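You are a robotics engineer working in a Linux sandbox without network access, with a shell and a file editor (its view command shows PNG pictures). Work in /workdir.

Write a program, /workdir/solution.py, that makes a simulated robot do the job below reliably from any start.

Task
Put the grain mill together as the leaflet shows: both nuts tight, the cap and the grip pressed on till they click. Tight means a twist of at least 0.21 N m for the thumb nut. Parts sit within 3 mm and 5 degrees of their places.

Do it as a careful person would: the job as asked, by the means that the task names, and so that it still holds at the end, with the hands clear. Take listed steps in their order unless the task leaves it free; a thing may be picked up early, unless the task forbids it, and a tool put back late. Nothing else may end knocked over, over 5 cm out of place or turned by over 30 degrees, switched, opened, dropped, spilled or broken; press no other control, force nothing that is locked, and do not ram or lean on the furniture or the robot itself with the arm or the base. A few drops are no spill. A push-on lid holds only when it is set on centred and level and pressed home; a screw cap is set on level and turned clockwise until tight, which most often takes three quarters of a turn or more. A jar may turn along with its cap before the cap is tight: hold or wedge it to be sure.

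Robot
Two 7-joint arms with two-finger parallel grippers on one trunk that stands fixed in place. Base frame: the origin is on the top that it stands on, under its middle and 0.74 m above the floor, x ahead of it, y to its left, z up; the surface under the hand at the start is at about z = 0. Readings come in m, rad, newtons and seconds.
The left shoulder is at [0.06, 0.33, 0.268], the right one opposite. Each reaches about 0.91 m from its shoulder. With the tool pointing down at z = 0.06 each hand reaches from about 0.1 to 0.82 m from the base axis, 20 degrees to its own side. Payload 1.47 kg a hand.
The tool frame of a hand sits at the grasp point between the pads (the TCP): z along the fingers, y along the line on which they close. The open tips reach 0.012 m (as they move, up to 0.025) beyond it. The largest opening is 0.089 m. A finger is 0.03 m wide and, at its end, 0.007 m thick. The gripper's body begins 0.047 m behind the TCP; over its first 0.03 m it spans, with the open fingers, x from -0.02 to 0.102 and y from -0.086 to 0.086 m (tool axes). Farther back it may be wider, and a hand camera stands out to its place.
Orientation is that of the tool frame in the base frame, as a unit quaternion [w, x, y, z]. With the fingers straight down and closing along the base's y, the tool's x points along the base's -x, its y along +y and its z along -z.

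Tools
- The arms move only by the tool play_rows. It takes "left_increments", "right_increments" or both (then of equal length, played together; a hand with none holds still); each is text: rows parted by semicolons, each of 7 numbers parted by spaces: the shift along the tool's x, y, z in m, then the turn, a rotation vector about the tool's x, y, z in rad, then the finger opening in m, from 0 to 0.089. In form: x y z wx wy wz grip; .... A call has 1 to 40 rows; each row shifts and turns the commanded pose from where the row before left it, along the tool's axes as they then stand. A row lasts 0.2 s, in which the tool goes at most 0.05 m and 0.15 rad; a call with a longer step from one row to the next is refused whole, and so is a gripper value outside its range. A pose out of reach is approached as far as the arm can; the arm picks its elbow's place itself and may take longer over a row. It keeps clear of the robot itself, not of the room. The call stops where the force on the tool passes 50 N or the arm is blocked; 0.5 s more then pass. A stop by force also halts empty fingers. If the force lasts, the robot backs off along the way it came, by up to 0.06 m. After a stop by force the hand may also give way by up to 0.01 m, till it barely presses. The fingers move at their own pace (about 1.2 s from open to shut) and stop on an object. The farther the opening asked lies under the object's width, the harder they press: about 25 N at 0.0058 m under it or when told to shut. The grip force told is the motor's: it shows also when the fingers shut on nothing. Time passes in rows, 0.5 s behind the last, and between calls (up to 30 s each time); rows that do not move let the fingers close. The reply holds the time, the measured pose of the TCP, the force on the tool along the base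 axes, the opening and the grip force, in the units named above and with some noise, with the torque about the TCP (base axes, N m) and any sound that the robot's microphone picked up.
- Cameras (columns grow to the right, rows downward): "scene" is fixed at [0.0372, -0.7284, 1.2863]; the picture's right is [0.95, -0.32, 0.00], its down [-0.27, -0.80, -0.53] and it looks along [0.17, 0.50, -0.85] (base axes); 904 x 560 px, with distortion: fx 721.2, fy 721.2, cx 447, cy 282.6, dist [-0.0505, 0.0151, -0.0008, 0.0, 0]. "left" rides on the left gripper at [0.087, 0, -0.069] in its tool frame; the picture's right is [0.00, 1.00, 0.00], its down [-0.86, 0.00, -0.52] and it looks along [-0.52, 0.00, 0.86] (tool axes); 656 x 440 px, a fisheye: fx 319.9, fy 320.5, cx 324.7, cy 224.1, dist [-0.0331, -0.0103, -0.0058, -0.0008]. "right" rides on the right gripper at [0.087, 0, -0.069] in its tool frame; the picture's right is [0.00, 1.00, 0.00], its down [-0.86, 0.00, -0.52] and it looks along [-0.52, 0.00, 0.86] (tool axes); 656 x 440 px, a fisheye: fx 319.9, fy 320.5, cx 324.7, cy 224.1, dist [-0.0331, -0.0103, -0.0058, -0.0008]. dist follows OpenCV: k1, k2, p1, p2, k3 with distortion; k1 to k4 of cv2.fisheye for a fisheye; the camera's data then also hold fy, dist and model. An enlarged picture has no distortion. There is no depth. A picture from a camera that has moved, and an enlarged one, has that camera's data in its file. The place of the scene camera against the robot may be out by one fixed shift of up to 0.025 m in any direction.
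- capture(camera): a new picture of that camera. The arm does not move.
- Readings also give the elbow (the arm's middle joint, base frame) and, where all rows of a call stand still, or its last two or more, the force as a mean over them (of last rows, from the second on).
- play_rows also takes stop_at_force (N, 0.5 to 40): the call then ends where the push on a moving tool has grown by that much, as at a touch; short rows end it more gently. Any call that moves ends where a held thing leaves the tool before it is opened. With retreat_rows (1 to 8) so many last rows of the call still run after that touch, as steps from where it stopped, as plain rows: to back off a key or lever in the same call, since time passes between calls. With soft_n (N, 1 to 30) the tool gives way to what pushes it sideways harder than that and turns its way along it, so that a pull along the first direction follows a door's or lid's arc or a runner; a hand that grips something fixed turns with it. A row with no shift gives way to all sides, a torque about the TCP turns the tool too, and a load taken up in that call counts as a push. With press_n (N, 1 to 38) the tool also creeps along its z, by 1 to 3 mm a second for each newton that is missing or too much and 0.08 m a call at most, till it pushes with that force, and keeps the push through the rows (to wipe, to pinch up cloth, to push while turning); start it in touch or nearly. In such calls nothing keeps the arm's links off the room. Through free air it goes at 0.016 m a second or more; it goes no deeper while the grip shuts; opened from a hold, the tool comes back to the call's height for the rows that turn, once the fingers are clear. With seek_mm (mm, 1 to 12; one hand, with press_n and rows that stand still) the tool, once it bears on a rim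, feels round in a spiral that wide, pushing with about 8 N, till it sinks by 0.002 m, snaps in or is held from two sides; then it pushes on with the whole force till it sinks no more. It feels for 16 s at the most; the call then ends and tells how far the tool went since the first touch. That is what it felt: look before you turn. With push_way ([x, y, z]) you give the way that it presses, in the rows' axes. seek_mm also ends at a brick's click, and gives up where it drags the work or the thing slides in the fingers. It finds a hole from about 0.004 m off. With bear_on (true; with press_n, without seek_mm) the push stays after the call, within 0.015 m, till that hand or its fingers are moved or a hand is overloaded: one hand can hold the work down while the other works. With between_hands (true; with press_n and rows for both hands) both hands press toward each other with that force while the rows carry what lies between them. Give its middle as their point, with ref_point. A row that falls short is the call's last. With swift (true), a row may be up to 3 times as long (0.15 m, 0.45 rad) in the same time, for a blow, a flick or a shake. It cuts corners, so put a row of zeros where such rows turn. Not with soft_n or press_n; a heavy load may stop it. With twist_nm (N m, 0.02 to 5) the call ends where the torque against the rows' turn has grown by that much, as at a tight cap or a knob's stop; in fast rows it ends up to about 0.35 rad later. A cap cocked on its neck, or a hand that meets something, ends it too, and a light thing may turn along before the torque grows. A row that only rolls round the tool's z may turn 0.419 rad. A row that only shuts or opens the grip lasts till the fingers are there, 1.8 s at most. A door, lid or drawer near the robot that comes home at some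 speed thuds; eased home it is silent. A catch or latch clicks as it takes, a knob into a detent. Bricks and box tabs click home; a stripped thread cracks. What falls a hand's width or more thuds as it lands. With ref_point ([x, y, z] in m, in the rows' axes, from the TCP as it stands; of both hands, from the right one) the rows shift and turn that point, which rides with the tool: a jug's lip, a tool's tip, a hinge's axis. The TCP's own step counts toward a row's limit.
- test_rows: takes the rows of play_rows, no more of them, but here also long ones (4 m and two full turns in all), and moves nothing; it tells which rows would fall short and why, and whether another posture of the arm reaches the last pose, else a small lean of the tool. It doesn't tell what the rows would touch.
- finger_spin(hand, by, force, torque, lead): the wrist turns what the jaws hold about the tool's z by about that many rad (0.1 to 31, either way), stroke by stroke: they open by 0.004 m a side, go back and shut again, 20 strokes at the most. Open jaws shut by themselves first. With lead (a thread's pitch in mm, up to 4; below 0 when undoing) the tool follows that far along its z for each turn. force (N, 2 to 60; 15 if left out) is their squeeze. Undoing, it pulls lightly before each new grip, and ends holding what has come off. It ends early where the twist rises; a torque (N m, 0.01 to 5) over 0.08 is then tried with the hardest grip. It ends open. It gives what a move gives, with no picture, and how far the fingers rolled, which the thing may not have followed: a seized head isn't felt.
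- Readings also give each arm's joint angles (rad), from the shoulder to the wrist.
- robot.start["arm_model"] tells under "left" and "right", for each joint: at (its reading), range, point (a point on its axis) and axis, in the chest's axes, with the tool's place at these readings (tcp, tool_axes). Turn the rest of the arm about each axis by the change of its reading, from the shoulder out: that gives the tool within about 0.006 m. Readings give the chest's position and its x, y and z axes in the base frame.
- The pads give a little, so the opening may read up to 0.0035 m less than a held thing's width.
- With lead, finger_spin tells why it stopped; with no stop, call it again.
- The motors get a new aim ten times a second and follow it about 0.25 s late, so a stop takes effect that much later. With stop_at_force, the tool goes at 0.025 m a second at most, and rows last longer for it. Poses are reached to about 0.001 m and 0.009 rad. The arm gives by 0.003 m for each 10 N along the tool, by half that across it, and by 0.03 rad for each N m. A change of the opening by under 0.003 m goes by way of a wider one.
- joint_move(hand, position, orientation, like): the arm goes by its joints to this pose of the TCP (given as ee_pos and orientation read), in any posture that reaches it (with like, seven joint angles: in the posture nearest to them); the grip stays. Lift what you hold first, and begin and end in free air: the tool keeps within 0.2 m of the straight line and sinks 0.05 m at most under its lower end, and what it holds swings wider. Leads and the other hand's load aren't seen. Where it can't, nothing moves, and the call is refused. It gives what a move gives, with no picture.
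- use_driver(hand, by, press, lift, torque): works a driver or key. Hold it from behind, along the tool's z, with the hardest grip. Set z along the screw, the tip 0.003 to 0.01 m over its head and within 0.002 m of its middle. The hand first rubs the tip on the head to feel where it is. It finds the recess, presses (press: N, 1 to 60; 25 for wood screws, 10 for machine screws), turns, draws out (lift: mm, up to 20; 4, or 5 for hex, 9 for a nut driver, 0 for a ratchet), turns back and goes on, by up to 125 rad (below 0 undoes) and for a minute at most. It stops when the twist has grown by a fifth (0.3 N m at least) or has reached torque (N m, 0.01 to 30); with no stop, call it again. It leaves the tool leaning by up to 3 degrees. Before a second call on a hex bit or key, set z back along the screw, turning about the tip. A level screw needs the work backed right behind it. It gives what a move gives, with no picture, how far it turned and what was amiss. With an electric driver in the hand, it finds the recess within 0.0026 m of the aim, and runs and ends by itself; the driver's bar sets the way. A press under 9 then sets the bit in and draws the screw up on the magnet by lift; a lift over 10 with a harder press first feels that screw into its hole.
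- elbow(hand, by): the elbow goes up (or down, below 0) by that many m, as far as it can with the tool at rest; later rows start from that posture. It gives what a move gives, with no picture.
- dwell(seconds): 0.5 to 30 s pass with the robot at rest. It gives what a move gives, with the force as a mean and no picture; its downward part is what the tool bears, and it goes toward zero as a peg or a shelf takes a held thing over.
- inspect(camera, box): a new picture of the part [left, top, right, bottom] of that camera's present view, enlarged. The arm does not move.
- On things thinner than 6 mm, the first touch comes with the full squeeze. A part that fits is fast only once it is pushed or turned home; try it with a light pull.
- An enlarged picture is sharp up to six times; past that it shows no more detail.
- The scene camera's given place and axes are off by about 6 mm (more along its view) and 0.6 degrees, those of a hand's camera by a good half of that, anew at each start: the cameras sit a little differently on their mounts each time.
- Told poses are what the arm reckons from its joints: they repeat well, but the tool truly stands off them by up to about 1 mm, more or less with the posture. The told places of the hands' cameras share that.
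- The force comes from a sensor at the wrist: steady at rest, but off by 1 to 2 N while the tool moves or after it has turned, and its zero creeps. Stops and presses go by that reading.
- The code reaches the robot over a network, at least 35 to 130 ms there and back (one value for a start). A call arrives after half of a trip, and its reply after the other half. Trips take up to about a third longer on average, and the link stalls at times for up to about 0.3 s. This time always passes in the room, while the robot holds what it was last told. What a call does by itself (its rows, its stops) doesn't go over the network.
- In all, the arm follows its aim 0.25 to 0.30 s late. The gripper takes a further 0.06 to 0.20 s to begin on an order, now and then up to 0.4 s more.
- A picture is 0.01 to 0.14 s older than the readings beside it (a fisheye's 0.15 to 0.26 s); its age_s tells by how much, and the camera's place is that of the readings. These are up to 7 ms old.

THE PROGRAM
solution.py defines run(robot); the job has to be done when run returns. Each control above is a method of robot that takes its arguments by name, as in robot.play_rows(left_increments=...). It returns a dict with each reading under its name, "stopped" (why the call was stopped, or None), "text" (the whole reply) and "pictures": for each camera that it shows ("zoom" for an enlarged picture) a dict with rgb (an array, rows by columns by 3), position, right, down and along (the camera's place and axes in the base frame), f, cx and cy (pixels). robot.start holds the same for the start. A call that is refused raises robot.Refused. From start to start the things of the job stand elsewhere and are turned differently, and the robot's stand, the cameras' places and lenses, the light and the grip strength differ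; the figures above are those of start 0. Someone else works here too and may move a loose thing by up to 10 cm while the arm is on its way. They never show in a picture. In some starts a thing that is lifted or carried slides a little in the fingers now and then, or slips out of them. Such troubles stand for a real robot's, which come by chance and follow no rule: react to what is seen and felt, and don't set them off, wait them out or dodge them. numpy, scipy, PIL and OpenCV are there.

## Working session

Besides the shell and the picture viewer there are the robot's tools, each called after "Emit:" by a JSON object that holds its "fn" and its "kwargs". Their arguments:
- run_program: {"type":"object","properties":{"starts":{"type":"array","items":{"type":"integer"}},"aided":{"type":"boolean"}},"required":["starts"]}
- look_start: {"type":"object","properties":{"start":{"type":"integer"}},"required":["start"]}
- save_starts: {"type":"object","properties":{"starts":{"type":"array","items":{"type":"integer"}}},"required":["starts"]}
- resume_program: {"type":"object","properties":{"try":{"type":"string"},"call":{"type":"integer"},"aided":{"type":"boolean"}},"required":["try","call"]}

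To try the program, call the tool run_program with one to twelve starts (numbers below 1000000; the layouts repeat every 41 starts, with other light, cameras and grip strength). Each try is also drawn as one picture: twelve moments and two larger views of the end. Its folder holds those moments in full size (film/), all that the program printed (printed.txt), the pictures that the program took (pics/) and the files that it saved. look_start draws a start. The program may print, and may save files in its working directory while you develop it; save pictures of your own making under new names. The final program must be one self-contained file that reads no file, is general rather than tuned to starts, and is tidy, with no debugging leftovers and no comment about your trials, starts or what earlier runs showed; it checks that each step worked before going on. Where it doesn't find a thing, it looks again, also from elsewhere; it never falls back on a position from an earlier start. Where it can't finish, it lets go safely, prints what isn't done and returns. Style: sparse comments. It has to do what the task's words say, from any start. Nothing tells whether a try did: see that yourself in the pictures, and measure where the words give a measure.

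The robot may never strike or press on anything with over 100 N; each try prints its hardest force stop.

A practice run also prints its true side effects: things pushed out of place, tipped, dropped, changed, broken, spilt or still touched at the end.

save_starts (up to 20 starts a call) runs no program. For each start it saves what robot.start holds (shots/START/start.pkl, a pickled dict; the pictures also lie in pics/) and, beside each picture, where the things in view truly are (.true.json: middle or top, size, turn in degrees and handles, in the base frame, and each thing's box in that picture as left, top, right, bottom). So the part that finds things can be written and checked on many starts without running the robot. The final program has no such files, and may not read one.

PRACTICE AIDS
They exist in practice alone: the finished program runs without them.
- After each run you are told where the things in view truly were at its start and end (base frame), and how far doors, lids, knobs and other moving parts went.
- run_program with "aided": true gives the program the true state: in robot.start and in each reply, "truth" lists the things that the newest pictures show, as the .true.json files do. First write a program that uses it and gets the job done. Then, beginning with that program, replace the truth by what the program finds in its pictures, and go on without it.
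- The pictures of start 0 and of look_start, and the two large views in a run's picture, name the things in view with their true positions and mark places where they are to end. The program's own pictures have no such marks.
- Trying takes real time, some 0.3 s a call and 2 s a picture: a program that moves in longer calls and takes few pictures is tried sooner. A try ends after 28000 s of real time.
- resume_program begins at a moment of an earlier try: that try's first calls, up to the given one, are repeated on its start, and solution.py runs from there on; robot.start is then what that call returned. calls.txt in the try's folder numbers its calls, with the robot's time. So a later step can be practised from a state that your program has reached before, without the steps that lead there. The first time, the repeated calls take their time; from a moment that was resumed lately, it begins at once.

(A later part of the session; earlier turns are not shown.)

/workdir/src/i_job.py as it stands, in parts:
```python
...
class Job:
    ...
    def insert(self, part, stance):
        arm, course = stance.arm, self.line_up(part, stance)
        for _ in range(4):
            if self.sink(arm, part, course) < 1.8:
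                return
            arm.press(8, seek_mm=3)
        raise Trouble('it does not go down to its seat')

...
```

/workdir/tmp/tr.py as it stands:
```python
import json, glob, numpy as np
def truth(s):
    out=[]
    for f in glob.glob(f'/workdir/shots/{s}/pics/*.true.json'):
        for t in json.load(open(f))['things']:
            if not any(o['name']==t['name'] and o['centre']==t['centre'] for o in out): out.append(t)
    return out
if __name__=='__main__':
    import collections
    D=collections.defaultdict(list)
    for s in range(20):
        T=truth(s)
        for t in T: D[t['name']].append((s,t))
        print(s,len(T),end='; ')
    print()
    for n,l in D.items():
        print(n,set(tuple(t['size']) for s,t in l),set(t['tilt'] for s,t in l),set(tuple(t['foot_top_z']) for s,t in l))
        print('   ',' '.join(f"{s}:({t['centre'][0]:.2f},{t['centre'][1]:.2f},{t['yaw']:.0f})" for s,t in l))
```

```bash
cd /workdir && cat src/i_job.py; cat dev/hooks.py dev/main_job.py dev/resume.py build.sh
```

```text
# ---------------------------------------------------------------- the job

ON_SPINDLE = ('runner stone', 'feed worm', 'bridge bar', 'crank', 'spindle cap')
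KEYED = ('runner stone', 'feed worm', 'crank')
DRAWER_OUT, DRAWER_HALF = 121, 62  # how far the drawer stands out before the slot, and when it is let go


def picking_leg(hand, part, pose):
    near = hand @ shift(z=-45)
    hang = hand[2, 3] - apply(pose, part.shape.hull)[:, 2].min()
    return [raised(near, CRUISE - 15 + hang), near, hand]


def fitting_leg(hand, part, pose):
    if part.name == 'meal drawer':
        out, half = (shift(*-pose[:3, 1] * far) @ hand for far in (DRAWER_OUT, DRAWER_HALF))
        return [raised(out, CRUISE), shift(z=25) @ out, out, half]
    near = shift(z=part.gates[0] + 28) @ hand
    return [raised(shift(z=45) @ near, CRUISE - 15 + hand[2, 3] - pose[2, 3]), near, hand]


class Job:
    def __init__(self, robot):
        self.room = Room(robot)
        self.eyes = Eyes(self.room)

    def options(self, part, grasps, poses, make_leg):
        """For each arm and grasp, the best stance for the part at any of the poses."""
        room, obstacles, best = self.room, self.room.obstacles(part), {}
        cases = [(grasp, make_leg(pose @ grasp.pose, part, pose)) for grasp in grasps for pose in poses]
        costs = [grasp.cost + room.crowding(leg, grasp.opening, obstacles) for grasp, leg in cases]
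        for arm in room.arms:
            for (grasp, _), stance in zip(cases, room.stances(arm, [leg for _, leg in cases], costs)):
                if stance.cost < getattr(best.get((arm, grasp)), 'cost', np.inf):
                    best[arm, grasp] = stance
        return best

    def plan(self, part, pose):
        """The grasp and the two stances with which one hand takes the part from pose and fits it, or None."""
        seat = self.room.mill.pose @ part.seat
        picks = self.options(part, part.grasps, [pose @ t for t in part.turns], picking_leg)
        places = self.options(part, part.grasps, [seat @ t for t in part.turns], fitting_leg)
        plans = [(key[1], picks[key], places[key]) for key in picks if key in places]
        return min(plans, key=lambda plan: plan[1].cost + plan[2].cost, default=None)

    def free_spot(self, part, arm, grasp):
        """A stance for setting the part down where a hand can take it for fitting, or None."""
        room = self.room
        front, left = room.corner
        spots = corners(np.arange(130, front - 130, 35), np.arange(left - 1080, left - 130, 35), (4,))
        space = distances(spots, [*room.obstacles(part), self.drawer_way()], 150) - part.shape.radius
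        strain = abs(norm(spots[:, :2] - arm.chain.shoulder[:2], axis=1) - 380)
        order = np.argsort(ramp(strain, 60, 200) + ramp(space, 90, 20))
        for x, y, _ in spots[order][space[order] > 20][:24:3]:
            poses = [part.lying(x, y, yaw) for yaw in range(0, 360, 20)]
            stance = self.options(part, [grasp], poses, picking_leg).get((arm, grasp))
            if stance and self.plan(part, stance.leg[-1] @ inv(grasp.pose)):
                return stance

    def drawer_way(self):
        drawer = self.room.parts[0]
        return Shape().box(both(65), (-80 if drawer.fitted else -215, -65), (0, 60)), self.room.mill.pose

    def move_aside(self, part):
        picks = self.options(part, [*part.grasps, *part.holds], [part.pose @ t for t in part.turns], picking_leg)
        for (arm, grasp), start in sorted(picks.items(), key=lambda pick: pick[1].cost)[:4]:
            goal = self.free_spot(part, arm, grasp)
            if goal:
                self.pick(part, grasp, start)
                return self.set_down(goal, grasp)
        raise Trouble('no hand can take it')

    def set_down(self, stance, grasp):
        arm = self.room.go(stance)
        self.eyes.sight_load(arm)
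        hand = stance.leg[-1]
        hand = shift(z=-apply(hand @ arm.hold, arm.load.shape.hull)[:, 2].min()) @ hand
        arm.move(shift(z=60) @ hand)
        arm.move(shift(z=5) @ hand, shift(z=-3) @ hand, step=(5, 1), stop_at_force=4)
        self.release(arm, grasp.opening)
        arm.move(raised(arm.aim, CRUISE))

    def pick(self, part, grasp, stance):
        arm = self.room.go(stance)
        part.pose = stance.leg[-1] @ inv(grasp.pose)
        self.eyes.track(arm, part)
        arm.grip = grasp.opening
        arm.move(picking_leg(part.pose @ grasp.pose, part, part.pose)[1])
        self.eyes.track(arm, part)
        hand = part.pose @ grasp.pose
        if not arm.move(hand @ shift(z=-6), hand, step=(5, 1.5), stop_at_force=6):
            if norm(arm.pose[:3, 3] - hand[:3, 3]) > 3:
                raise Lost('the fingers met something on their way to it')
            arm.move(shift(z=1) @ arm.aim)
        arm.set_grip(grasp.width - 12)
        if not -4.2 < arm.width - grasp.width < 2.5:
            raise Lost('the fingers did not close on it')
        arm.load, arm.hold, arm.clamp = part, inv(grasp.pose), arm.width
        arm.move(shift(z=part.rise) @ arm.aim, raised(arm.aim, stance.leg[0][2, 3]), step=(8, 35))

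    def release(self, arm, opening):
        part, arm.load = arm.load, None
        part.pose = arm.pose @ arm.hold
        arm.set_grip(opening)
        arm.move(arm.aim @ shift(z=-45), step=10)

    def course(self, part, seat):
        """Gives the part's pose at each height over its seat, to suit how its mate stands."""
        room, aside, twisted = self.room, np.zeros(3), 0.0
        if part.name in ON_SPINDLE:
            spindle = room.part('spindle').pose
            aside = (apply(spindle, (0, 0, 159)) - seat[:3, 3]) * (1, 1, 0)
            twisted = wrap(heading(spindle) - heading(seat), 90) * (part.name in KEYED)
        if part.name == 'crank grip':
            seat = shift(*apply(room.part('crank').pose, (75, 0, 43)) - (0, 0, 17) - seat[:3, 3]) @ seat
        return lambda height: (shift(*aside * ramp(height - part.gates[0], -30, -12))
                               @ seat @ shift(z=height) @ turn(z=twisted))

    def line_up(self, part, stance):
        """Comes down to just over the mate, measuring it and the held part. Gives the part's course."""
        room, eyes, arm = self.room, self.eyes, stance.arm
        way_round = inv(room.mill.pose @ part.seat) @ stance.leg[-1] @ arm.hold
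        way_round = turn(z=heading(way_round))
        mouth = apply(room.mill.pose @ part.seat, (0, 0, part.gates[0] - 10))
        views = [arm.zoom(apply(room.mill.pose, (0, 0, 100)), 125)]
        mate = room.part('crank' if part.name == 'crank grip' else 'spindle')
        loose = part.name in (*ON_SPINDLE, 'crank grip')
        if loose:
            views.append(arm.zoom(mouth, 45))
        eyes.sight_load(arm)
        arm.move(room.mill.pose @ part.seat @ way_round @ shift(z=part.gates[0] + 28) @ inv(arm.hold))
        views.append(arm.zoom(mouth, 110 if part.shape.radius > 50 and not loose else 50))
        eyes.sight_mill(arm, views)
        if loose:
            eyes.sight_fitted(mate, views, (0.3, 0.3, 0.3, 1, 1, 2))
        eyes.sight_load(arm)
        return self.course(part, room.mill.pose @ part.seat @ way_round)

    def sink(self, arm, part, course, goal=-2.5):
        """Lowers the part along its course till it touches. Gives its height over the seat."""
        heights = [self.height(arm, course)]
        while heights[-1] > goal:
            slow = any(-3.5 < heights[-1] - gate < 6 for gate in (*part.gates, 0))
            heights.append(heights[-1] - (1.2 if slow else 4))
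        arm.follow([course(h) @ inv(arm.hold) for h in heights[1:]], stop_at_force=5)
        return self.height(arm, course)

    def height(self, arm, course):
        if arm.width < arm.clamp - 2.5:
            raise Lost('it slipped out of the fingers')
        return (arm.pose @ arm.hold)[2, 3] - course(0)[2, 3]

    def insert(self, part, stance):
        arm, course = stance.arm, self.line_up(part, stance)
        for _ in range(4):
            if self.sink(arm, part, course) < 1.8:
                return
            arm.press(8, seek_mm=3)
        raise Trouble('it does not go down to its seat')

    def slide_in(self, part, stance):
        room, eyes, arm = self.room, self.eyes, stance.arm
        views = [arm.zoom(apply(room.mill.pose, (0, 0, 100)), 125)]
        eyes.sight_load(arm)
        arm.move(stance.leg[1])
        eyes.sight_mill(arm, [*views, arm.zoom(apply(room.mill.pose, (0, -30, 60)), 110)])
        eyes.sight_load(arm)
        out, mouth, half = (room.mill.pose @ part.seat @ shift(0, -far, 1.5) @ inv(arm.hold)
                            for far in (DRAWER_OUT, DRAWER_OUT - 12, DRAWER_HALF))
        if not arm.move(out, mouth, half, step=(3, 1.5, 4), stop_at_force=6):
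            raise Trouble('it does not go into the slot')

    def push_home(self, part):
        room, seat = self.room, self.room.mill.pose @ part.seat
        out = -(inv(seat) @ part.pose)[1, 3]
        legs = []
        for yaw, thick in ((0, 7), (180, 7), (90, 15.5), (270, 15.5)):
            start, end = (seat @ clasp(0, 14, yaw, y=-83.6 - thick - far) for far in (out + 6, -4))
            legs.append([raised(start, CRUISE), start, end])
        stance = cheapest([s for arm in room.arms for s in
                           room.stances(arm, legs, [room.crowding(leg, 0, room.obstacles(part)) for leg in legs])])
        arm = room.go(stance)
        arm.set_grip(0)
        high, start, end = stance.leg
        arm.move(shift(z=40) @ start)
        if not arm.move(start, step=5, stop_at_force=6):
            raise Trouble('the fingers met something before the drawer')
        arm.move(shift(*-9 * seat[:3, 1]) @ end, end, step=(5, 1), stop_at_force=5)
        part.pose = seat
        arm.move(shift(*-12 * seat[:3, 1]) @ arm.aim)
        arm.move(shift(z=70) @ arm.aim)
        return arm

    def screw_on(self, part, stance):
        arm, course = stance.arm, self.line_up(part, stance)
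        self.sink(arm, part, course)
        for _ in range(6):
            arm.read(arm.robot.finger_spin(hand=arm.side, by=31, force=20, torque=0.3, lead=1.25))
            arm.aim = arm.pose.copy()
            if arm.reply['stopped'] or 'twist' in arm.reply['text']:
                return

    def click_on(self, part, stance):
        arm, course = stance.arm, self.line_up(part, stance)
        self.sink(arm, part, course)
        arm.press(25, rows=10)

    def confirm(self, arm, part):
        """Backs away and checks in two pictures that the part sits in its place."""
        room, views = self.room, [self.eyes.close_up(arm, part, part.pose)]
        arm.grip = OPEN
        arm.move(raised(shift(z=40) @ arm.aim, CRUISE))
        score = self.eyes.sight_fitted(part, [*views, self.eyes.close_up(arm, part, part.pose)])
        off = inv(room.mill.pose @ part.seat) @ part.pose
        if score < 0.8 * SURE or norm(off[:3, 3]) > 5 or lean(off) > 4:
            raise Trouble('it is not in its place')
        part.fitted = True

    def fit_part(self, part):
        plan = self.plan(part, part.pose)
        if plan is None:
            self.move_aside(part)
            plan = self.plan(part, part.pose)
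        if plan is None:
            raise Trouble('no hand can take it to its place')
        grasp, start, goal = plan
        self.pick(part, grasp, start)
        arm = self.room.go(goal)
        method = {'meal drawer': self.slide_in, 'thumb nut': self.screw_on, 'spindle cap': self.click_on,
                  'crank grip': self.click_on}.get(part.name, self.insert)
        method(part, goal)
        self.release(arm, grasp.opening)
        if part.name == 'meal drawer':
            arm.move(raised(arm.aim, CRUISE))
            arm = self.push_home(part)
        self.confirm(arm, part)



# ================================================================ DEV HOOKS
import pickle as _pk, traceback as _tb, zlib as _zl, base64 as _b64
np.set_printoptions(precision=2, suppress=True, linewidth=220)
_D = dict(n=0, clock=0, views=[], truth={}, room=None)


def _log(*a):
    with open('log.txt', 'a') as f:
        print(f"[{_D['n']} {_D['clock']:.0f}s]", *a, file=f)


def _p(T):
    return f"({T[0,3]:.2f} {T[1,3]:.2f} {T[2,3]:.2f} h{heading(T):.1f} l{lean(T):.1f})"


def _d(T):
    return f"{T[:3,3]} {rotvec(T)}"


class _Spy:
    def __init__(s, robot):
        s._r, s.start, s.Refused = robot, robot.start, robot.Refused

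    def __getattr__(s, name):
        f = getattr(s._r, name)

        def call(**k):
            try:
                r = f(**k)
            except s.Refused as e:
                _log('REFUSED', name, str(e)[:300])
                raise
            _D['n'] += 1
            _D['clock'] = r.get('clock', _D['clock'])
            if r.get('truth'):
                _D['truth'] = r['truth']
            known = ('clock', 'left_', 'right_', 'chest', 'left joints allow', 'right joints allow')
            extra = [l for l in r['text'].split('\n') if not l.startswith(known)]
            if name not in ('inspect', 'capture') and (extra or r['stopped']):
                _log('  .', name, {a: b for a, b in k.items() if 'incr' not in a and a not in ('position', 'orientation', 'like', 'push_way')}, ' | '.join(extra)[:400])
            return r
        return call


def _after(owner, name, fn):
    old = getattr(owner, name) if not isinstance(owner, dict) else owner[name]

    def new(*a, **k):
        r = old(*a, **k)
        fn(r, *a, **k)
        return r
    if isinstance(owner, dict):
        owner[name] = new
    else:
        setattr(owner, name, new)


def _state(room):
    return dict(things=[(t.pose, t.fitted) for t in (room.mill, room.rack, *room.parts)], corner=room.corner,
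                fixtures=[(s.low, s.high, p) for s, p in room.fixtures[3:]],
                arms=[dict(base=a.base, mount=a.mount, cast=a.cast, aim=a.aim, grip=a.grip, hold=a.hold, q=a.q, pose=a.pose, width=a.width,
                           load=room.parts.index(a.load) if a.load else None) for a in room.arms])


def _restore(room, st):
    for t, (p, f) in zip((room.mill, room.rack, *room.parts), st['things']):
        t.pose, t.fitted = p, f
    room.corner = st['corner']
    room.fixtures = room.fixtures[:3] + [(Shape().box(*zip(lo, hi)), p) for lo, hi, p in st['fixtures']]
    for a, d in zip(room.arms, st['arms']):
        a.__dict__.update(d)
        a.load = None if d['load'] is None else room.parts[d['load']]


def _on_view(r, v, picture, arm):
    v.n = _D['n']
    with open('views.pkl', 'ab') as f:
        _pk.dump(dict(n=v.n, side=arm.side, lens={k: x for k, x in picture.items() if k != 'rgb'}, truth=_D['truth'],
                      png=cv2.imencode('.png', picture['rgb'][:, :, ::-1])[1].tobytes(), state=_state(_D['room'])), f)


def _install():
    _after(Room, '__init__', lambda r, room, robot: _D.update(room=room))
    _after(View, '__init__', _on_view)
    _after(Arm, 'swing', lambda r, a, pose, q: _log('  swing', a.side, r, pose[:3, 3].round(), 'q', a.q, 'dq', abs(a.q - q).max().round(2)))
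    _after(Eyes, 'align', lambda r, e, a, views: _log('align', a.side, len(views), _d(inv(MOUNT) @ a.mount), _p(e.room.mill.pose)))
    _after(Eyes, 'examine', lambda r, e, v, part, spot, *a: _log('examine', part.name, np.round(spot[:2]), f'{r[0]:.2f}', _p(r[1])))
    _after(Eyes, 'find_surroundings', lambda r, e, v: _log('room', _p(e.room.mill.pose), e.room.corner, _p(e.room.fixtures[-1][1])))
    M = lambda T: _d(inv(_D['room'].mill.pose) @ T)
    _after(Eyes, 'track', lambda r, e, a, part: _log('track', part.name, _p(part.pose)))
    _after(Eyes, 'judge', lambda r, e, v, part, g, w=1: w == 1.5 and _log('  judge', part.name, f'{r[0]:.2f}', _d(inv(g) @ r[1])))
    _after(Eyes, 'sight_load', lambda r, e, a: _log('sight_load', f'{r:.2f}', _d(a.hold @ _D['grasp'].pose), 'w', round(a.width, 1)))
    _after(Eyes, 'sight_mill', lambda r, e, a, v: _log('sight_mill', f'{r:.2f}', _d(inv(a.base) @ e.room.mill.pose)))
    _after(Eyes, 'sight_fitted', lambda r, e, part, *a: _log('sight_fitted', part.name, f'{r:.2f}', M(part.pose)))
    def on_play(r, a, poses, **k):
        _log('  play', a.side, len(poses), {x: y for x, y in k.items() if x != 'push_way'}, r, 'at', a.pose[:3, 3], 'err', a.pose[:3, 3] - poses[-1][:3, 3], rotvec(a.pose @ inv(poses[-1])), 'F', a.force, 'w', round(a.width, 1),
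             *(('part', M(a.pose @ a.hold)) if a.load else ()))
    _after(Arm, 'play', on_play)
    def on_plan(r, j, part, pose):
        _log('PLAN', part.name, r and (r[1].arm.side, part.grasps.index(r[0]), round(r[1].cost, 1), round(r[2].cost, 1), round(heading(r[1].leg[-1] @ DOWN)), round(heading(r[2].leg[-1] @ DOWN))))
    _after(Job, 'plan', on_plan)
    old_pick = Job.pick
    def pick(j, part, grasp, stance):
        _D['grasp'] = grasp
        return old_pick(j, part, grasp, stance)
    Job.pick = pick
    old_fit = Job.fit_part
    def fit_part(j, part):
        _log('=====', part.name)
        _pk.dump(_state(j.room), open(f"state_{_D['n']}.pkl", 'wb'))
        return old_fit(j, part)
    Job.fit_part = fit_part


def run(robot):
    _install()
    spy = _Spy(robot)
    resume = globals().get('_RESUME')
    if resume:
        n, start, st = _pk.loads(_zl.decompress(_b64.b64decode(resume)))
        spy.start = dict(start, **{k: v for k, v in robot.start.items() if k != 'pictures'})
        _D['n'] = n
    _pk.dump(dict(spy.start), open('start.pkl', 'wb'))
    job = Job(spy)
    t = time.time()
    try:
        if resume:
            _restore(job.room, st)
        else:
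            job.eyes.explore()
        for part in job.room.parts[:globals().get('_UPTO', 99)]:
            if not part.fitted:
                job.fit_part(part)
    except Exception as e:
        _log(_tb.format_exc())
        print('FAIL', repr(e))
    print('END', round(time.time() - t), sum(p.fitted for p in job.room.parts))
# resume.py RUN N [UPTO] -> tmp/resume.py
import sys,pickle,zlib,base64,glob
d=glob.glob(f'/workdir/runs/{sys.argv[1]}')[0]; n=int(sys.argv[2])
start=pickle.load(open(d+'/start.pkl','rb')); start.pop('truth',None)
for p in start['pictures'].values(): p['rgb']=p['rgb']*0
b=base64.b64encode(zlib.compress(pickle.dumps((n,start,pickle.load(open(f'{d}/state_{n}.pkl','rb')))))).decode()
open('/workdir/tmp/resume.py','w').write(f'\n_RESUME = "{b}"\n'+(f'_UPTO={sys.argv[3]}\n' if len(sys.argv)>3 else ''))
#!/bin/bash
# build.sh [dev files...]
cd /workdir; cat src/*.py "$@" > solution.py; python -m py_compile solution.py && wc -l solution.py
```

```bash
cd /workdir && cat dev/env.py dev/see.py dev/show.py tmp/t8.py tmp/t9.py; ls; ls runs runs/008_start0 | head -80; ls tmp
```

```text
import glob, pickle, sys, os, json
for _f in sorted(glob.glob('/workdir/src/*.py')): exec(compile(open(_f).read(),_f,'exec'))
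np.set_printoptions(precision=2,suppress=True,linewidth=200)
sys.path.insert(0,'/workdir/tmp'); from tr import truth
class FakeRobot:
    def __init__(s,n): s.start=pickle.load(open(f'/workdir/shots/{n}/start.pkl','rb'))
exec(open('/workdir/dev/hooks.py').read())
class Rec:
    """A recorded run: rec.view(n) restores the room's state at picture n."""
    def __init__(s,d):
        s.d=d=glob.glob(f'/workdir/runs/{d}')[0]; s.v={}
        f=open(d+'/views.pkl','rb')
        while True:
            try: r=pickle.load(f); s.v[r['n']]=r
            except Exception: break
        rb=FakeRobot(0); rb.start=pickle.load(open(d+'/start.pkl','rb')); s.room=Room(rb); s.eyes=Eyes(s.room)
    def view(s,n):
        r=s.v[n]; _restore(s.room,r['state']); a=s.room.arms[r['side']=='right']
        v=View(dict(r['lens'],rgb=cv2.imdecode(np.frombuffer(r['png'],np.uint8),1)[:,:,::-1]),a); v.n=n; return v
def draw(v,*items,label=''):
    im=v.lens['rgb'][:,:,::-1].copy()
    for (shape,pose,*b),c in zip(items,itertools.cycle([(0,255,0),(255,0,255),(255,255,0)])):
        for p in v.pixels(apply(pose,v.edges(shape,pose,*b)[0])): cv2.circle(im,tuple((p*16).astype(int).tolist()),20,c,-1,cv2.LINE_AA,4)
    cv2.putText(im,f'{v.n} {label}',(4,22),0,0.8,(0,255,255),2); return im
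def sheet_of(ims,cols=4,size=400,out='/workdir/tmp/a.png'):
    ims=[cv2.resize(i,None,fx=size/max(i.shape),fy=size/max(i.shape),interpolation=cv2.INTER_AREA) for i in ims]
    H=max(i.shape[0] for i in ims); ims=[np.pad(i,((0,H-i.shape[0]),(0,size-i.shape[1]),(0,0))) for i in ims]
    while len(ims)%cols: ims.append(ims[0]*0)
    cv2.imwrite(out,np.vstack([np.hstack(ims[i:i+cols]) for i in range(0,len(ims),cols)]))
def true_job(s):
    rb=FakeRobot(s); job=Job(rb); room=job.room; job.eyes.find_mill(); T=truth(s)
    for a in room.arms: a.base=room.mill.pose
    br=[t for t in T if t['name']=='bridge bar'][0]
    job.eyes.settle(room.rack,shift(br['centre'][0]*1000,br['centre'][1]*1000)@turn(z=br['yaw'])@shift(0,-60))
    for t in T:
        p=[p for p in room.parts if p.name==t['name'] and p.pose is None]
        if p:
            p=p[0]; P=p.lying(0,0,t['yaw']); c=np.multiply(t['centre'],1000)-apply(P,p.shape.middle); p.pose=shift(*c[:2])@P
    return job
# see.py RUN size cols n1 n2 ... : recorded views with the model (state at the next picture) drawn in
exec(open('/workdir/dev/env.py').read())
os.system("rm -f /workdir/tmp/a.png"); ims=[]; size,cols=int(sys.argv[1]),int(sys.argv[2])
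for a in sys.argv[3:]:
    if '_' in a: r=Rec(a); continue
    plain=a.endswith('p'); v=r.view(min(r.v,key=lambda n:abs(n+0.1-int(a.rstrip('p'))))); room=r.room
    items=[] if plain else [*v.load,*[(t.shape,t.pose,room.obstacles(t)) for t in (room.mill,*room.parts) if t.pose is not None and t is not v.arm.load]]
    ims.append(draw(v,*items))
sheet_of(ims,cols,size)
# show.py RUN from to [grep-v pattern]
import sys,glob,re
d=glob.glob(f'/workdir/runs/{sys.argv[1]}')[0]; a,b=int(sys.argv[2]),int(sys.argv[3]); skip=sys.argv[4] if len(sys.argv)>4 else 'swing|examine'
n=0
for l in open(d+'/log.txt'):
    m=re.match(r'\[(\d+) (\d+)s\] *',l)
    if m: n=int(m[1]); l=f'{n} '+l[m.end():]
    if a<=n<=b and not re.search(skip,l):
        l=re.sub(r'-?\d+\.\d\d',lambda m:m[0] if abs(float(m[0]))<1 and 'play' not in l else f'{float(m[0]):.1f}',l)
        l=re.sub(r' +',' ',l).replace('[ ','[').replace(' ]',']').replace("'stop_at_force'",'saf').replace('np.float64','').replace('-0.0 ','0 ').replace('0.','.') if 0 else re.sub(r' +',' ',l).replace('[ ','[').replace(' ]',']').replace("'stop_at_force'",'saf').replace('np.float64','')
        l=l.replace('the force on the tool changed by as much as was asked; the commanded pose now lies on the row\'s line, as far along as the tool got','force')
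        if 'part' in l: l=re.sub(r' at \[[^\]]*\]','',l)
        l=re.sub(r'(err \[[^\]]*\]) \[[^\]]*\]',r'\1',l)
        print(l.rstrip()[:330])
exec(open('/workdir/dev/env.py').read())
def sw(self,pose,q): self.pose=self.aim=pose; self.q=q; return True
Arm.swing=sw
def pick(j,part,g,st):
    a=j.room.go(st); a.load,a.hold,a.width=part,inv(g.pose),g.width; j.note=f"[{st.arm.side[0]} t{180-lean(g.pose):.0f} {st.cost:.0f}]"
def down(j,st,g):
    a=j.room.go(st); a.load.pose=st.leg[-1]@inv(g.pose); a.load=None
Job.pick=pick; Job.set_down=down
for s in map(int,sys.argv[1:]):
    job=true_job(s); room=job.room; o=[]; t=time.time()
    for part in room.parts:
        if part.pose is not None:
          try:
            r=job.plan(part,part.pose)
            if not r:
                job.move_aside(part); o.append(part.name+job.note); r=job.plan(part,part.pose)
            if r[1].cost>8: o.append(f'{part.name} dear {r[1].cost:.0f}')
            pick(job,part,*r[:2]); down(job,r[2],r[0])
          except Trouble as e:
            o.append(f'{part.name} {part.pose[:2,3]} FAIL {e}')
            for a in room.arms: a.load=None
        part.pose=room.mill.pose@part.seat; part.fitted=True
    print(s,'|'.join(o),round(time.time()-t),flush=True)
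exec(open('/workdir/dev/env.py').read())
def why(s,k):
    job=true_job(s); room=job.room
    for p in room.parts[:k]: p.pose=room.mill.pose@p.seat
    part=room.parts[k]; names=['pole','colL','colR','front','left','leaf']+[t.name for t in (room.mill,room.rack,*room.parts) if t.pose is not None and t is not part]
    print(s,part.name,_p(part.pose))
    for mk,P in ((picking_leg,part.pose),(fitting_leg,room.mill.pose@part.seat)):
        print('  ',mk.__name__,[(a.side,part.grasps.index(g),round(st.cost,1)) for (a,g),st in job.options(part,part.grasps,[P@t for t in part.turns],mk).items()])
        o=[]
        for g in part.grasps:
            for t in part.turns:
                gaps=[room.hand_gap([P@t@g.pose],gripper(g.opening).cloud,[ob]) for ob in room.obstacles(part)]
                o.append((round(float(min(gaps)),1),names[np.argmin(gaps)]))
        print('    ',sorted(o)[::-1][:6])
    return job
why(1,8); why(3,9); job=why(0,6); room=job.room; c=room.parts[6]
for tilt in (20,25,30,35,40):
  for tip in (14,22,30):
    o=[]
    for inset in (8,14):
      for a in (0,14):
        H=room.mill.pose@c.seat@clasp(76,tip,90+a,tilt,inset=inset); o.append([round(float(room.hand_gap([H],gripper(86).cloud,[(t.shape,t.pose)])),1) for t in (room.mill,room.parts[3])])
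    print(tilt,tip,o)
__pycache__
build.sh
dev
pics
runs
shots
solution.py
src
start0
tmp
runs:
002_start0
003_start0
004_start0
005_start0
006_start0
007_start0
007_start11
007_start3
007_start9
008_start0
008_start16

runs/008_start0:
calls.txt
film
film.png
log.txt
pics
printed.txt
solution.py
start.pkl
state_113.pkl
state_134.pkl
state_155.pkl
state_174.pkl
state_197.pkl
state_220.pkl
state_256.pkl
state_84.pkl
views.pkl
P.json
a.png
b.png
c.py
col.py
fit_bed.png
fit_bridge.png
fit_bush.png
fit_cap.png
fit_case.png
fit_crank.png
fit_drawer.png
fit_hopin.png
fit_hopper.png
fit_nut.png
fit_pillar.png
fit_rack.png
fit_runner.png
fit_spindle.png
fit_worm.png
m1.py
m2.py
m3.py
m4.py
mills.pkl
o1.txt
o2.txt
ov.py
ov0.png
ov1.png
t1.py
t10.py
t2.py
t3.py
t4.py
t5.py
t6.py
t7.py
t8.py
t9.py
tr.py
```

View /workdir/start0/pics/000_scene.png

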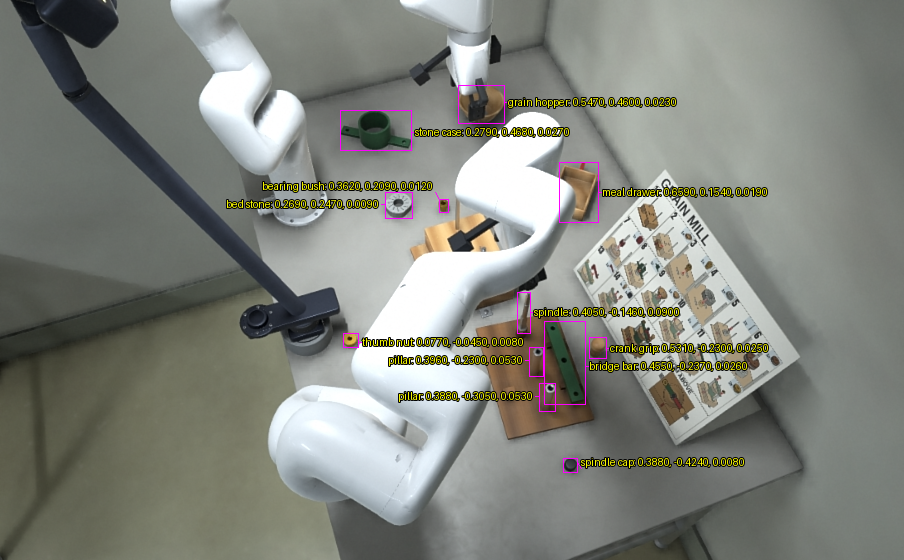

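```bash
cd /workdir && python dev/show.py 008_start0 256 300; cat dev/measure.py | head -90; python - <<'E'
import sys; sys.path.insert(0,'tmp')
from tr import truth
for t in truth(0): print(t)
E
```

```text
256 sight_fitted stone case 0.68 [0.21 0.11 61.8] [0.12 -0.05 179.8]
256 ===== grain hopper
256 PLAN grain hopper ('left', 1, (0.0), (0.2), -105, 150)
258 judge grain hopper 0.96 [-0.75 2.5 0.09] [0.02 0.01 0.]
258 track grain hopper (547.4 458.3 0.15 h165.0 l0.0)
259 play left 7 {} True at [476.6 476.7 85.] err [0.1 -0.6 -0.1] F [-0.3 -0.1 0.4] w 16.7
260 judge grain hopper 0.80 [-0.16 -0.68 1.5] [0.07 0.07 0.]
260 track grain hopper (547.7 458.9 1.6 h165.0 l0.1)
261 play left 13 {saf: 6} True at [495.5 472.4 45.8] err [0.0 -0.5 -0.0] F [0.1 -0.1 0.] w 16.7
262 play left 1 {} True at [495.6 472.4 46.] err [0.1 -0.5 0.2] F [0.3 0. 0.1] w 8.4
262 Traceback (most recent call last):
 File "solution.py", line 1543, in run
 job.fit_part(part)
 ~~~~~~~~~~~~^^^^^^
 File "solution.py", line 1521, in fit_part
 return old_fit(j, part)
 File "solution.py", line 1398, in fit_part
 self.pick(part, grasp, start)
 ~~~~~~~~~^^^^^^^^^^^^^^^^^^^^
 File "solution.py", line 1515, in pick
 return old_pick(j, part, grasp, stance)
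 File "solution.py", line 1268, in pick
 raise Lost('the fingers did not close on it')
<run_path>.Lost: the fingers did not close on it

# offline joint fit of dimensions, poses and camera mounts
import pickle, sys, json, os
exec(open('/workdir/src/a_math.py').read()); exec(open('/workdir/src/b_shape.py').read())
np.set_printoptions(precision=2,suppress=True,linewidth=200)
MOUNT=np.eye(4); MOUNT[:3,:3]=np.array([[0,1,0],[-0.856,0,-0.517],[-0.517,0,0.856]]).T; MOUNT[:3,3]=86.8,0,-69.2
def load(path):
    d=pickle.load(open(path+'.pkl','rb')); d['rgb']=cv2.imread(path+'.png')[:,:,::-1]; d['name']=os.path.basename(path)
    if 'T' not in d:
        T=np.eye(4); T[:3,:3]=d['R']; T[:3,3]=d['p']*1000; d['T']=T
    d['img']=cv2.GaussianBlur(np.log(d['rgb'].astype('f4')+25),(0,0),0.8)
    return d
def proj(v,C,P,fs=1):
    q=apply(inv(C),P); return q[:,:2]/q[:,2:]*v['f']*fs+[v['cx'],v['cy']]
def peaks(v,uv,nn,R):
    s=np.arange(-R-2,R+3); t=np.c_[-nn[:,1],nn[:,0]]
    prof=0
    for k in(-3,-1.5,0,1.5,3):
        g=(uv[:,None]+s[None,:,None]*nn[:,None]+k*t[:,None]).astype('f4'); prof=prof+cv2.remap(v['img'],g,None,cv2.INTER_LINEAR,borderMode=cv2.BORDER_REPLICATE)/5
    G=norm(prof[:,2:]-prof[:,:-2],axis=2)/2; a,b,c=G[:,:-2],G[:,1:-1],G[:,2:]
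    pk=(b>=a)&(b>c); off=s[2:-2]+np.where(pk,0.5*(a-c)/np.minimum(a-2*b+c,-1e-9),0)
    return off,np.where(pk,b*b/(b*b+0.04**2),0)
class NoSolid(Shape):
    def solid(s,p): return s
def bundle(P,free,obs,sig=(12,8,5,4,3,2,2,1.5,1.2,1.2),prior={},draw=None,verbose=True):
    # obs: (view, mountkey, shapefn(P,S), posefn(P))
    def geo(P,o,S):
        v,mk,sf,pf=o[:4]
        C=v['T']@twist([P.get(v['name']+k,0) for k in 'xyzabc'])@MOUNT@twist([P.get(mk+k,0) for k in 'xyzabc']); X=pf(P); sh=sf(P,S())
        eye=apply(inv(X),C[:3,3]); p,t,ok=sh.outline(eye); fs=1+P.get(mk+'f',0)/100
        if S is NoSolid: return proj(v,C,apply(X,p),fs)
        uv=proj(v,C,apply(X,p),fs); d=unit(proj(v,C,apply(X,p+0.1*t),fs)-uv)
        ok=ok&~sh.hides(eye,p)&(uv>4).all(1)&(uv<np.array(v['rgb'].shape[1::-1])-4).all(1)
        return uv,np.c_[d[:,1],-d[:,0]],ok
    for k in free: P.setdefault(k,0.)
    P0=dict(P)
    class Spy(dict):
        def __getitem__(s,k): s.used.add(k); return dict.__getitem__(s,k)
        def get(s,k,d=None): s.used.add(k); return dict.get(s,k,d)
    for sg in sig:
        A=[];B=[];info=[]
        for o in obs:
            sp=Spy(P); sp.used=set(); uv,nn,ok=geo(sp,o,Shape)
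            off,st=peaks(o[0],uv[ok],nn[ok],int(2.5*sg)+1)
            w=st*np.exp(-0.5*(off/sg)**2); j=w.argmax(1); i=np.arange(len(j)); e=off[i,j]; w=w[i,j]
            J=np.zeros((ok.sum(),len(free)))
            for c,k in enumerate(free):
                if k in sp.used:
                    Q=dict(P); Q[k]+=0.01; J[:,c]=((geo(Q,o,NoSolid)-uv)*nn).sum(1)[ok]/0.01
            A.append(J*np.sqrt(w)[:,None]); B.append(e*np.sqrt(w)); info.append((o[0],uv[ok],w,e))
        pr=np.array([1/prior.get(k,30) for k in free])*2
        A.append(np.diag(pr)); B.append(pr*np.array([P0[k]-P[k] for k in free]))
        A.append(np.eye(len(free))*0.3*sg); B.append(np.zeros(len(free)))
        d=np.linalg.lstsq(np.vstack(A),np.concatenate(B),rcond=None)[0]
        for k,x in zip(free,d): P[k]+=x
    if verbose:
        print(' '.join(f'{k}={P[k]:.2f}' for k in free))
        print(' | '.join(f"{v['name']} w{w.mean():.2f} rms{np.sqrt((w*e*e).sum()/w.sum()):.2f}" for v,uv,w,e in info))
    if draw:
        ims={}
        for v,uv,w,e in info:
            im=ims.setdefault(v['name'],v['rgb'][:,:,::-1].copy())
            for p,x in zip(uv,w): cv2.circle(im,tuple(np.round(p*16).astype(int)),20,(0,255,0) if x>0.25 else (255,0,255),-1,cv2.LINE_AA,4)
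        ims=list(ims.values()); 
        while len(ims)>3 and len(ims)%3: ims.append(ims[0]*0)
        cv2.imwrite(draw,np.vstack([np.hstack(ims[i:i+3]) for i in range(0,len(ims),3)]))
    return P
def pose(n): return lambda P: shift(P[n+'x'],P[n+'y'],P.get(n+'z',0))@turn(z=P.get(n+'c',0))@turn(y=P.get(n+'b',0))@turn(x=P.get(n+'a',0))
def pm(a): return (-a,a)
def cam(v,P,k=None):
    k=k or v['side'][0].upper(); return v['T']@MOUNT@twist([P.get(k+c,0) for c in 'xyzabc'])
def rect(v,P,X,us,vs,res,grid=10,gain=1):
    # picture resampled on the plane z=0 of frame X; u to the right, v up
    U,V=np.meshgrid(np.arange(*us,res),np.arange(vs[1],vs[0],-res)); uv=proj(v,cam(v,P),apply(X,np.c_[U.ravel(),V.ravel(),U.ravel()*0])).reshape(*U.shape,2).astype('f4')
    im=cv2.remap(np.ascontiguousarray(v['rgb'][:,:,::-1]),uv,None,cv2.INTER_CUBIC); im=(255*(im/255.)**(1/gain)).astype('u1'); ov=im.copy()
    for u in range(int(np.ceil(us[0]/grid))*grid,us[1],grid):
        x=round((u-us[0])/res); cv2.line(ov,(x,0),(x,9999),(0,255,255),1)
    for w in range(int(np.ceil(vs[0]/grid))*grid,vs[1],grid):
        y=round((vs[1]-w)/res); cv2.line(ov,(0,y),(9999,y),(0,255,255),1)
    im=cv2.addWeighted(im,0.8,ov,0.2,0); g2=grid*(2 if grid/res<36 else 1)
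    for u in range(int(np.ceil(us[0]/g2))*g2,us[1],g2): cv2.putText(im,str(u),(round((u-us[0])/res)-8,12),0,0.38,(0,255,255),1)
    for w in range(int(np.ceil(vs[0]/g2))*g2,vs[1],g2): cv2.putText(im,str(w),(0,round((vs[1]-w)/res)+4),0,0.38,(0,255,255),1)
    return im
def row(ims):
    H=max(i.shape[0] for i in ims); return np.hstack([np.pad(i,((0,H-i.shape[0]),(0,4),(0,0))) for i in ims])
def plane(u,v):
    T=np.eye(4); T[:3,0]=u; T[:3,1]=v; T[:3,2]=np.cross(u,v); return T
{'name': 'meal drawer', 'centre': [0.659, 0.154, 0.019], 'size': [0.081, 0.142, 0.037], 'yaw': 140.0, 'tilt': 0, 'foot_top_z': [0.0, 0.037], 'box': [559, 162, 598, 222]}
{'name': 'bearing bush', 'centre': [0.362, 0.209, 0.012], 'size': [0.022, 0.022, 0.024], 'yaw': 72.0, 'tilt': 0, 'foot_top_z': [0.0, 0.024], 'box': [439, 199, 448, 212]}
{'name': 'bed stone', 'centre': [0.269, 0.247, 0.009], 'size': [0.058, 0.052, 0.018], 'yaw': -148.0, 'tilt': 0, 'foot_top_z': [0.0, 0.018], 'box': [385, 192, 412, 218]}
{'name': 'spindle', 'centre': [0.405, -0.146, 0.09], 'size': [0.019, 0.019, 0.159], 'yaw': -96.0, 'tilt': 0, 'foot_top_z': [0.01, 0.169], 'box': [517, 292, 530, 333]}
{'name': 'runner stone', 'centre': [0.475, 0.138, 0.01], 'size': [0.057, 0.057, 0.02], 'yaw': 87.0, 'tilt': 0, 'foot_top_z': [0.0, 0.02]}
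{'name': 'feed worm', 'centre': [0.475, 0.007, 0.011], 'size': [0.023, 0.023, 0.022], 'yaw': -63.0, 'tilt': 0, 'foot_top_z': [0.0, 0.022]}
{'name': 'stone case', 'centre': [0.279, 0.468, 0.027], 'size': [0.172, 0.076, 0.054], 'yaw': -35.0, 'tilt': 0, 'foot_top_z': [0.0, 0.054], 'box': [340, 110, 411, 150]}
{'name': 'grain hopper', 'centre': [0.547, 0.46, 0.023], 'size': [0.112, 0.112, 0.046], 'yaw': 159.0, 'tilt': 0, 'foot_top_z': [0.0, 0.046], 'box': [458, 85, 504, 123]}
{'name': 'bridge bar', 'centre': [0.455, -0.237, 0.026], 'size': [0.172, 0.024, 0.012], 'yaw': -96.0, 'tilt': 0, 'foot_top_z': [0.02, 0.032], 'box': [544, 321, 585, 404]}
{'name': 'pillar', 'centre': [0.396, -0.23, 0.053], 'size': [0.018, 0.018, 0.09], 'yaw': -96.0, 'tilt': 0, 'foot_top_z': [0.008, 0.098], 'box': [529, 347, 543, 376]}
{'name': 'pillar', 'centre': [0.388, -0.305, 0.053], 'size': [0.018, 0.018, 0.09], 'yaw': -96.0, 'tilt': 0, 'foot_top_z': [0.008, 0.098], 'box': [539, 383, 555, 411]}
{'name': 'crank', 'centre': [0.203, -0.235, 0.015], 'size': [0.097, 0.022, 0.044], 'yaw': -20.0, 'tilt': 14, 'foot_top_z': [-0.018, 0.048]}
{'name': 'thumb nut', 'centre': [0.077, -0.045, 0.008], 'size': [0.028, 0.028, 0.015], 'yaw': -91.0, 'tilt': 0, 'foot_top_z': [0.0, 0.015], 'box': [343, 333, 358, 347]}
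{'name': 'thumb nut', 'centre': [0.103, -0.24, 0.008], 'size': [0.028, 0.028, 0.015], 'yaw': 94.0, 'tilt': 0, 'foot_top_z': [0.0, 0.015]}
{'name': 'spindle cap', 'centre': [0.388, -0.424, 0.008], 'size': [0.022, 0.022, 0.016], 'yaw': 113.0, 'tilt': 0, 'foot_top_z': [0.0, 0.016], 'box': [563, 458, 577, 472]}
{'name': 'crank grip', 'centre': [0.531, -0.23, 0.025], 'size': [0.029, 0.029, 0.049], 'yaw': 146.0, 'tilt': 0, 'foot_top_z': [0.0, 0.049], 'box': [589, 337, 606, 358]}
```

```bash
cd /workdir && python dev/see.py 640 2 008_start0 260 262 260p 262p
```

```text
(no output)
```

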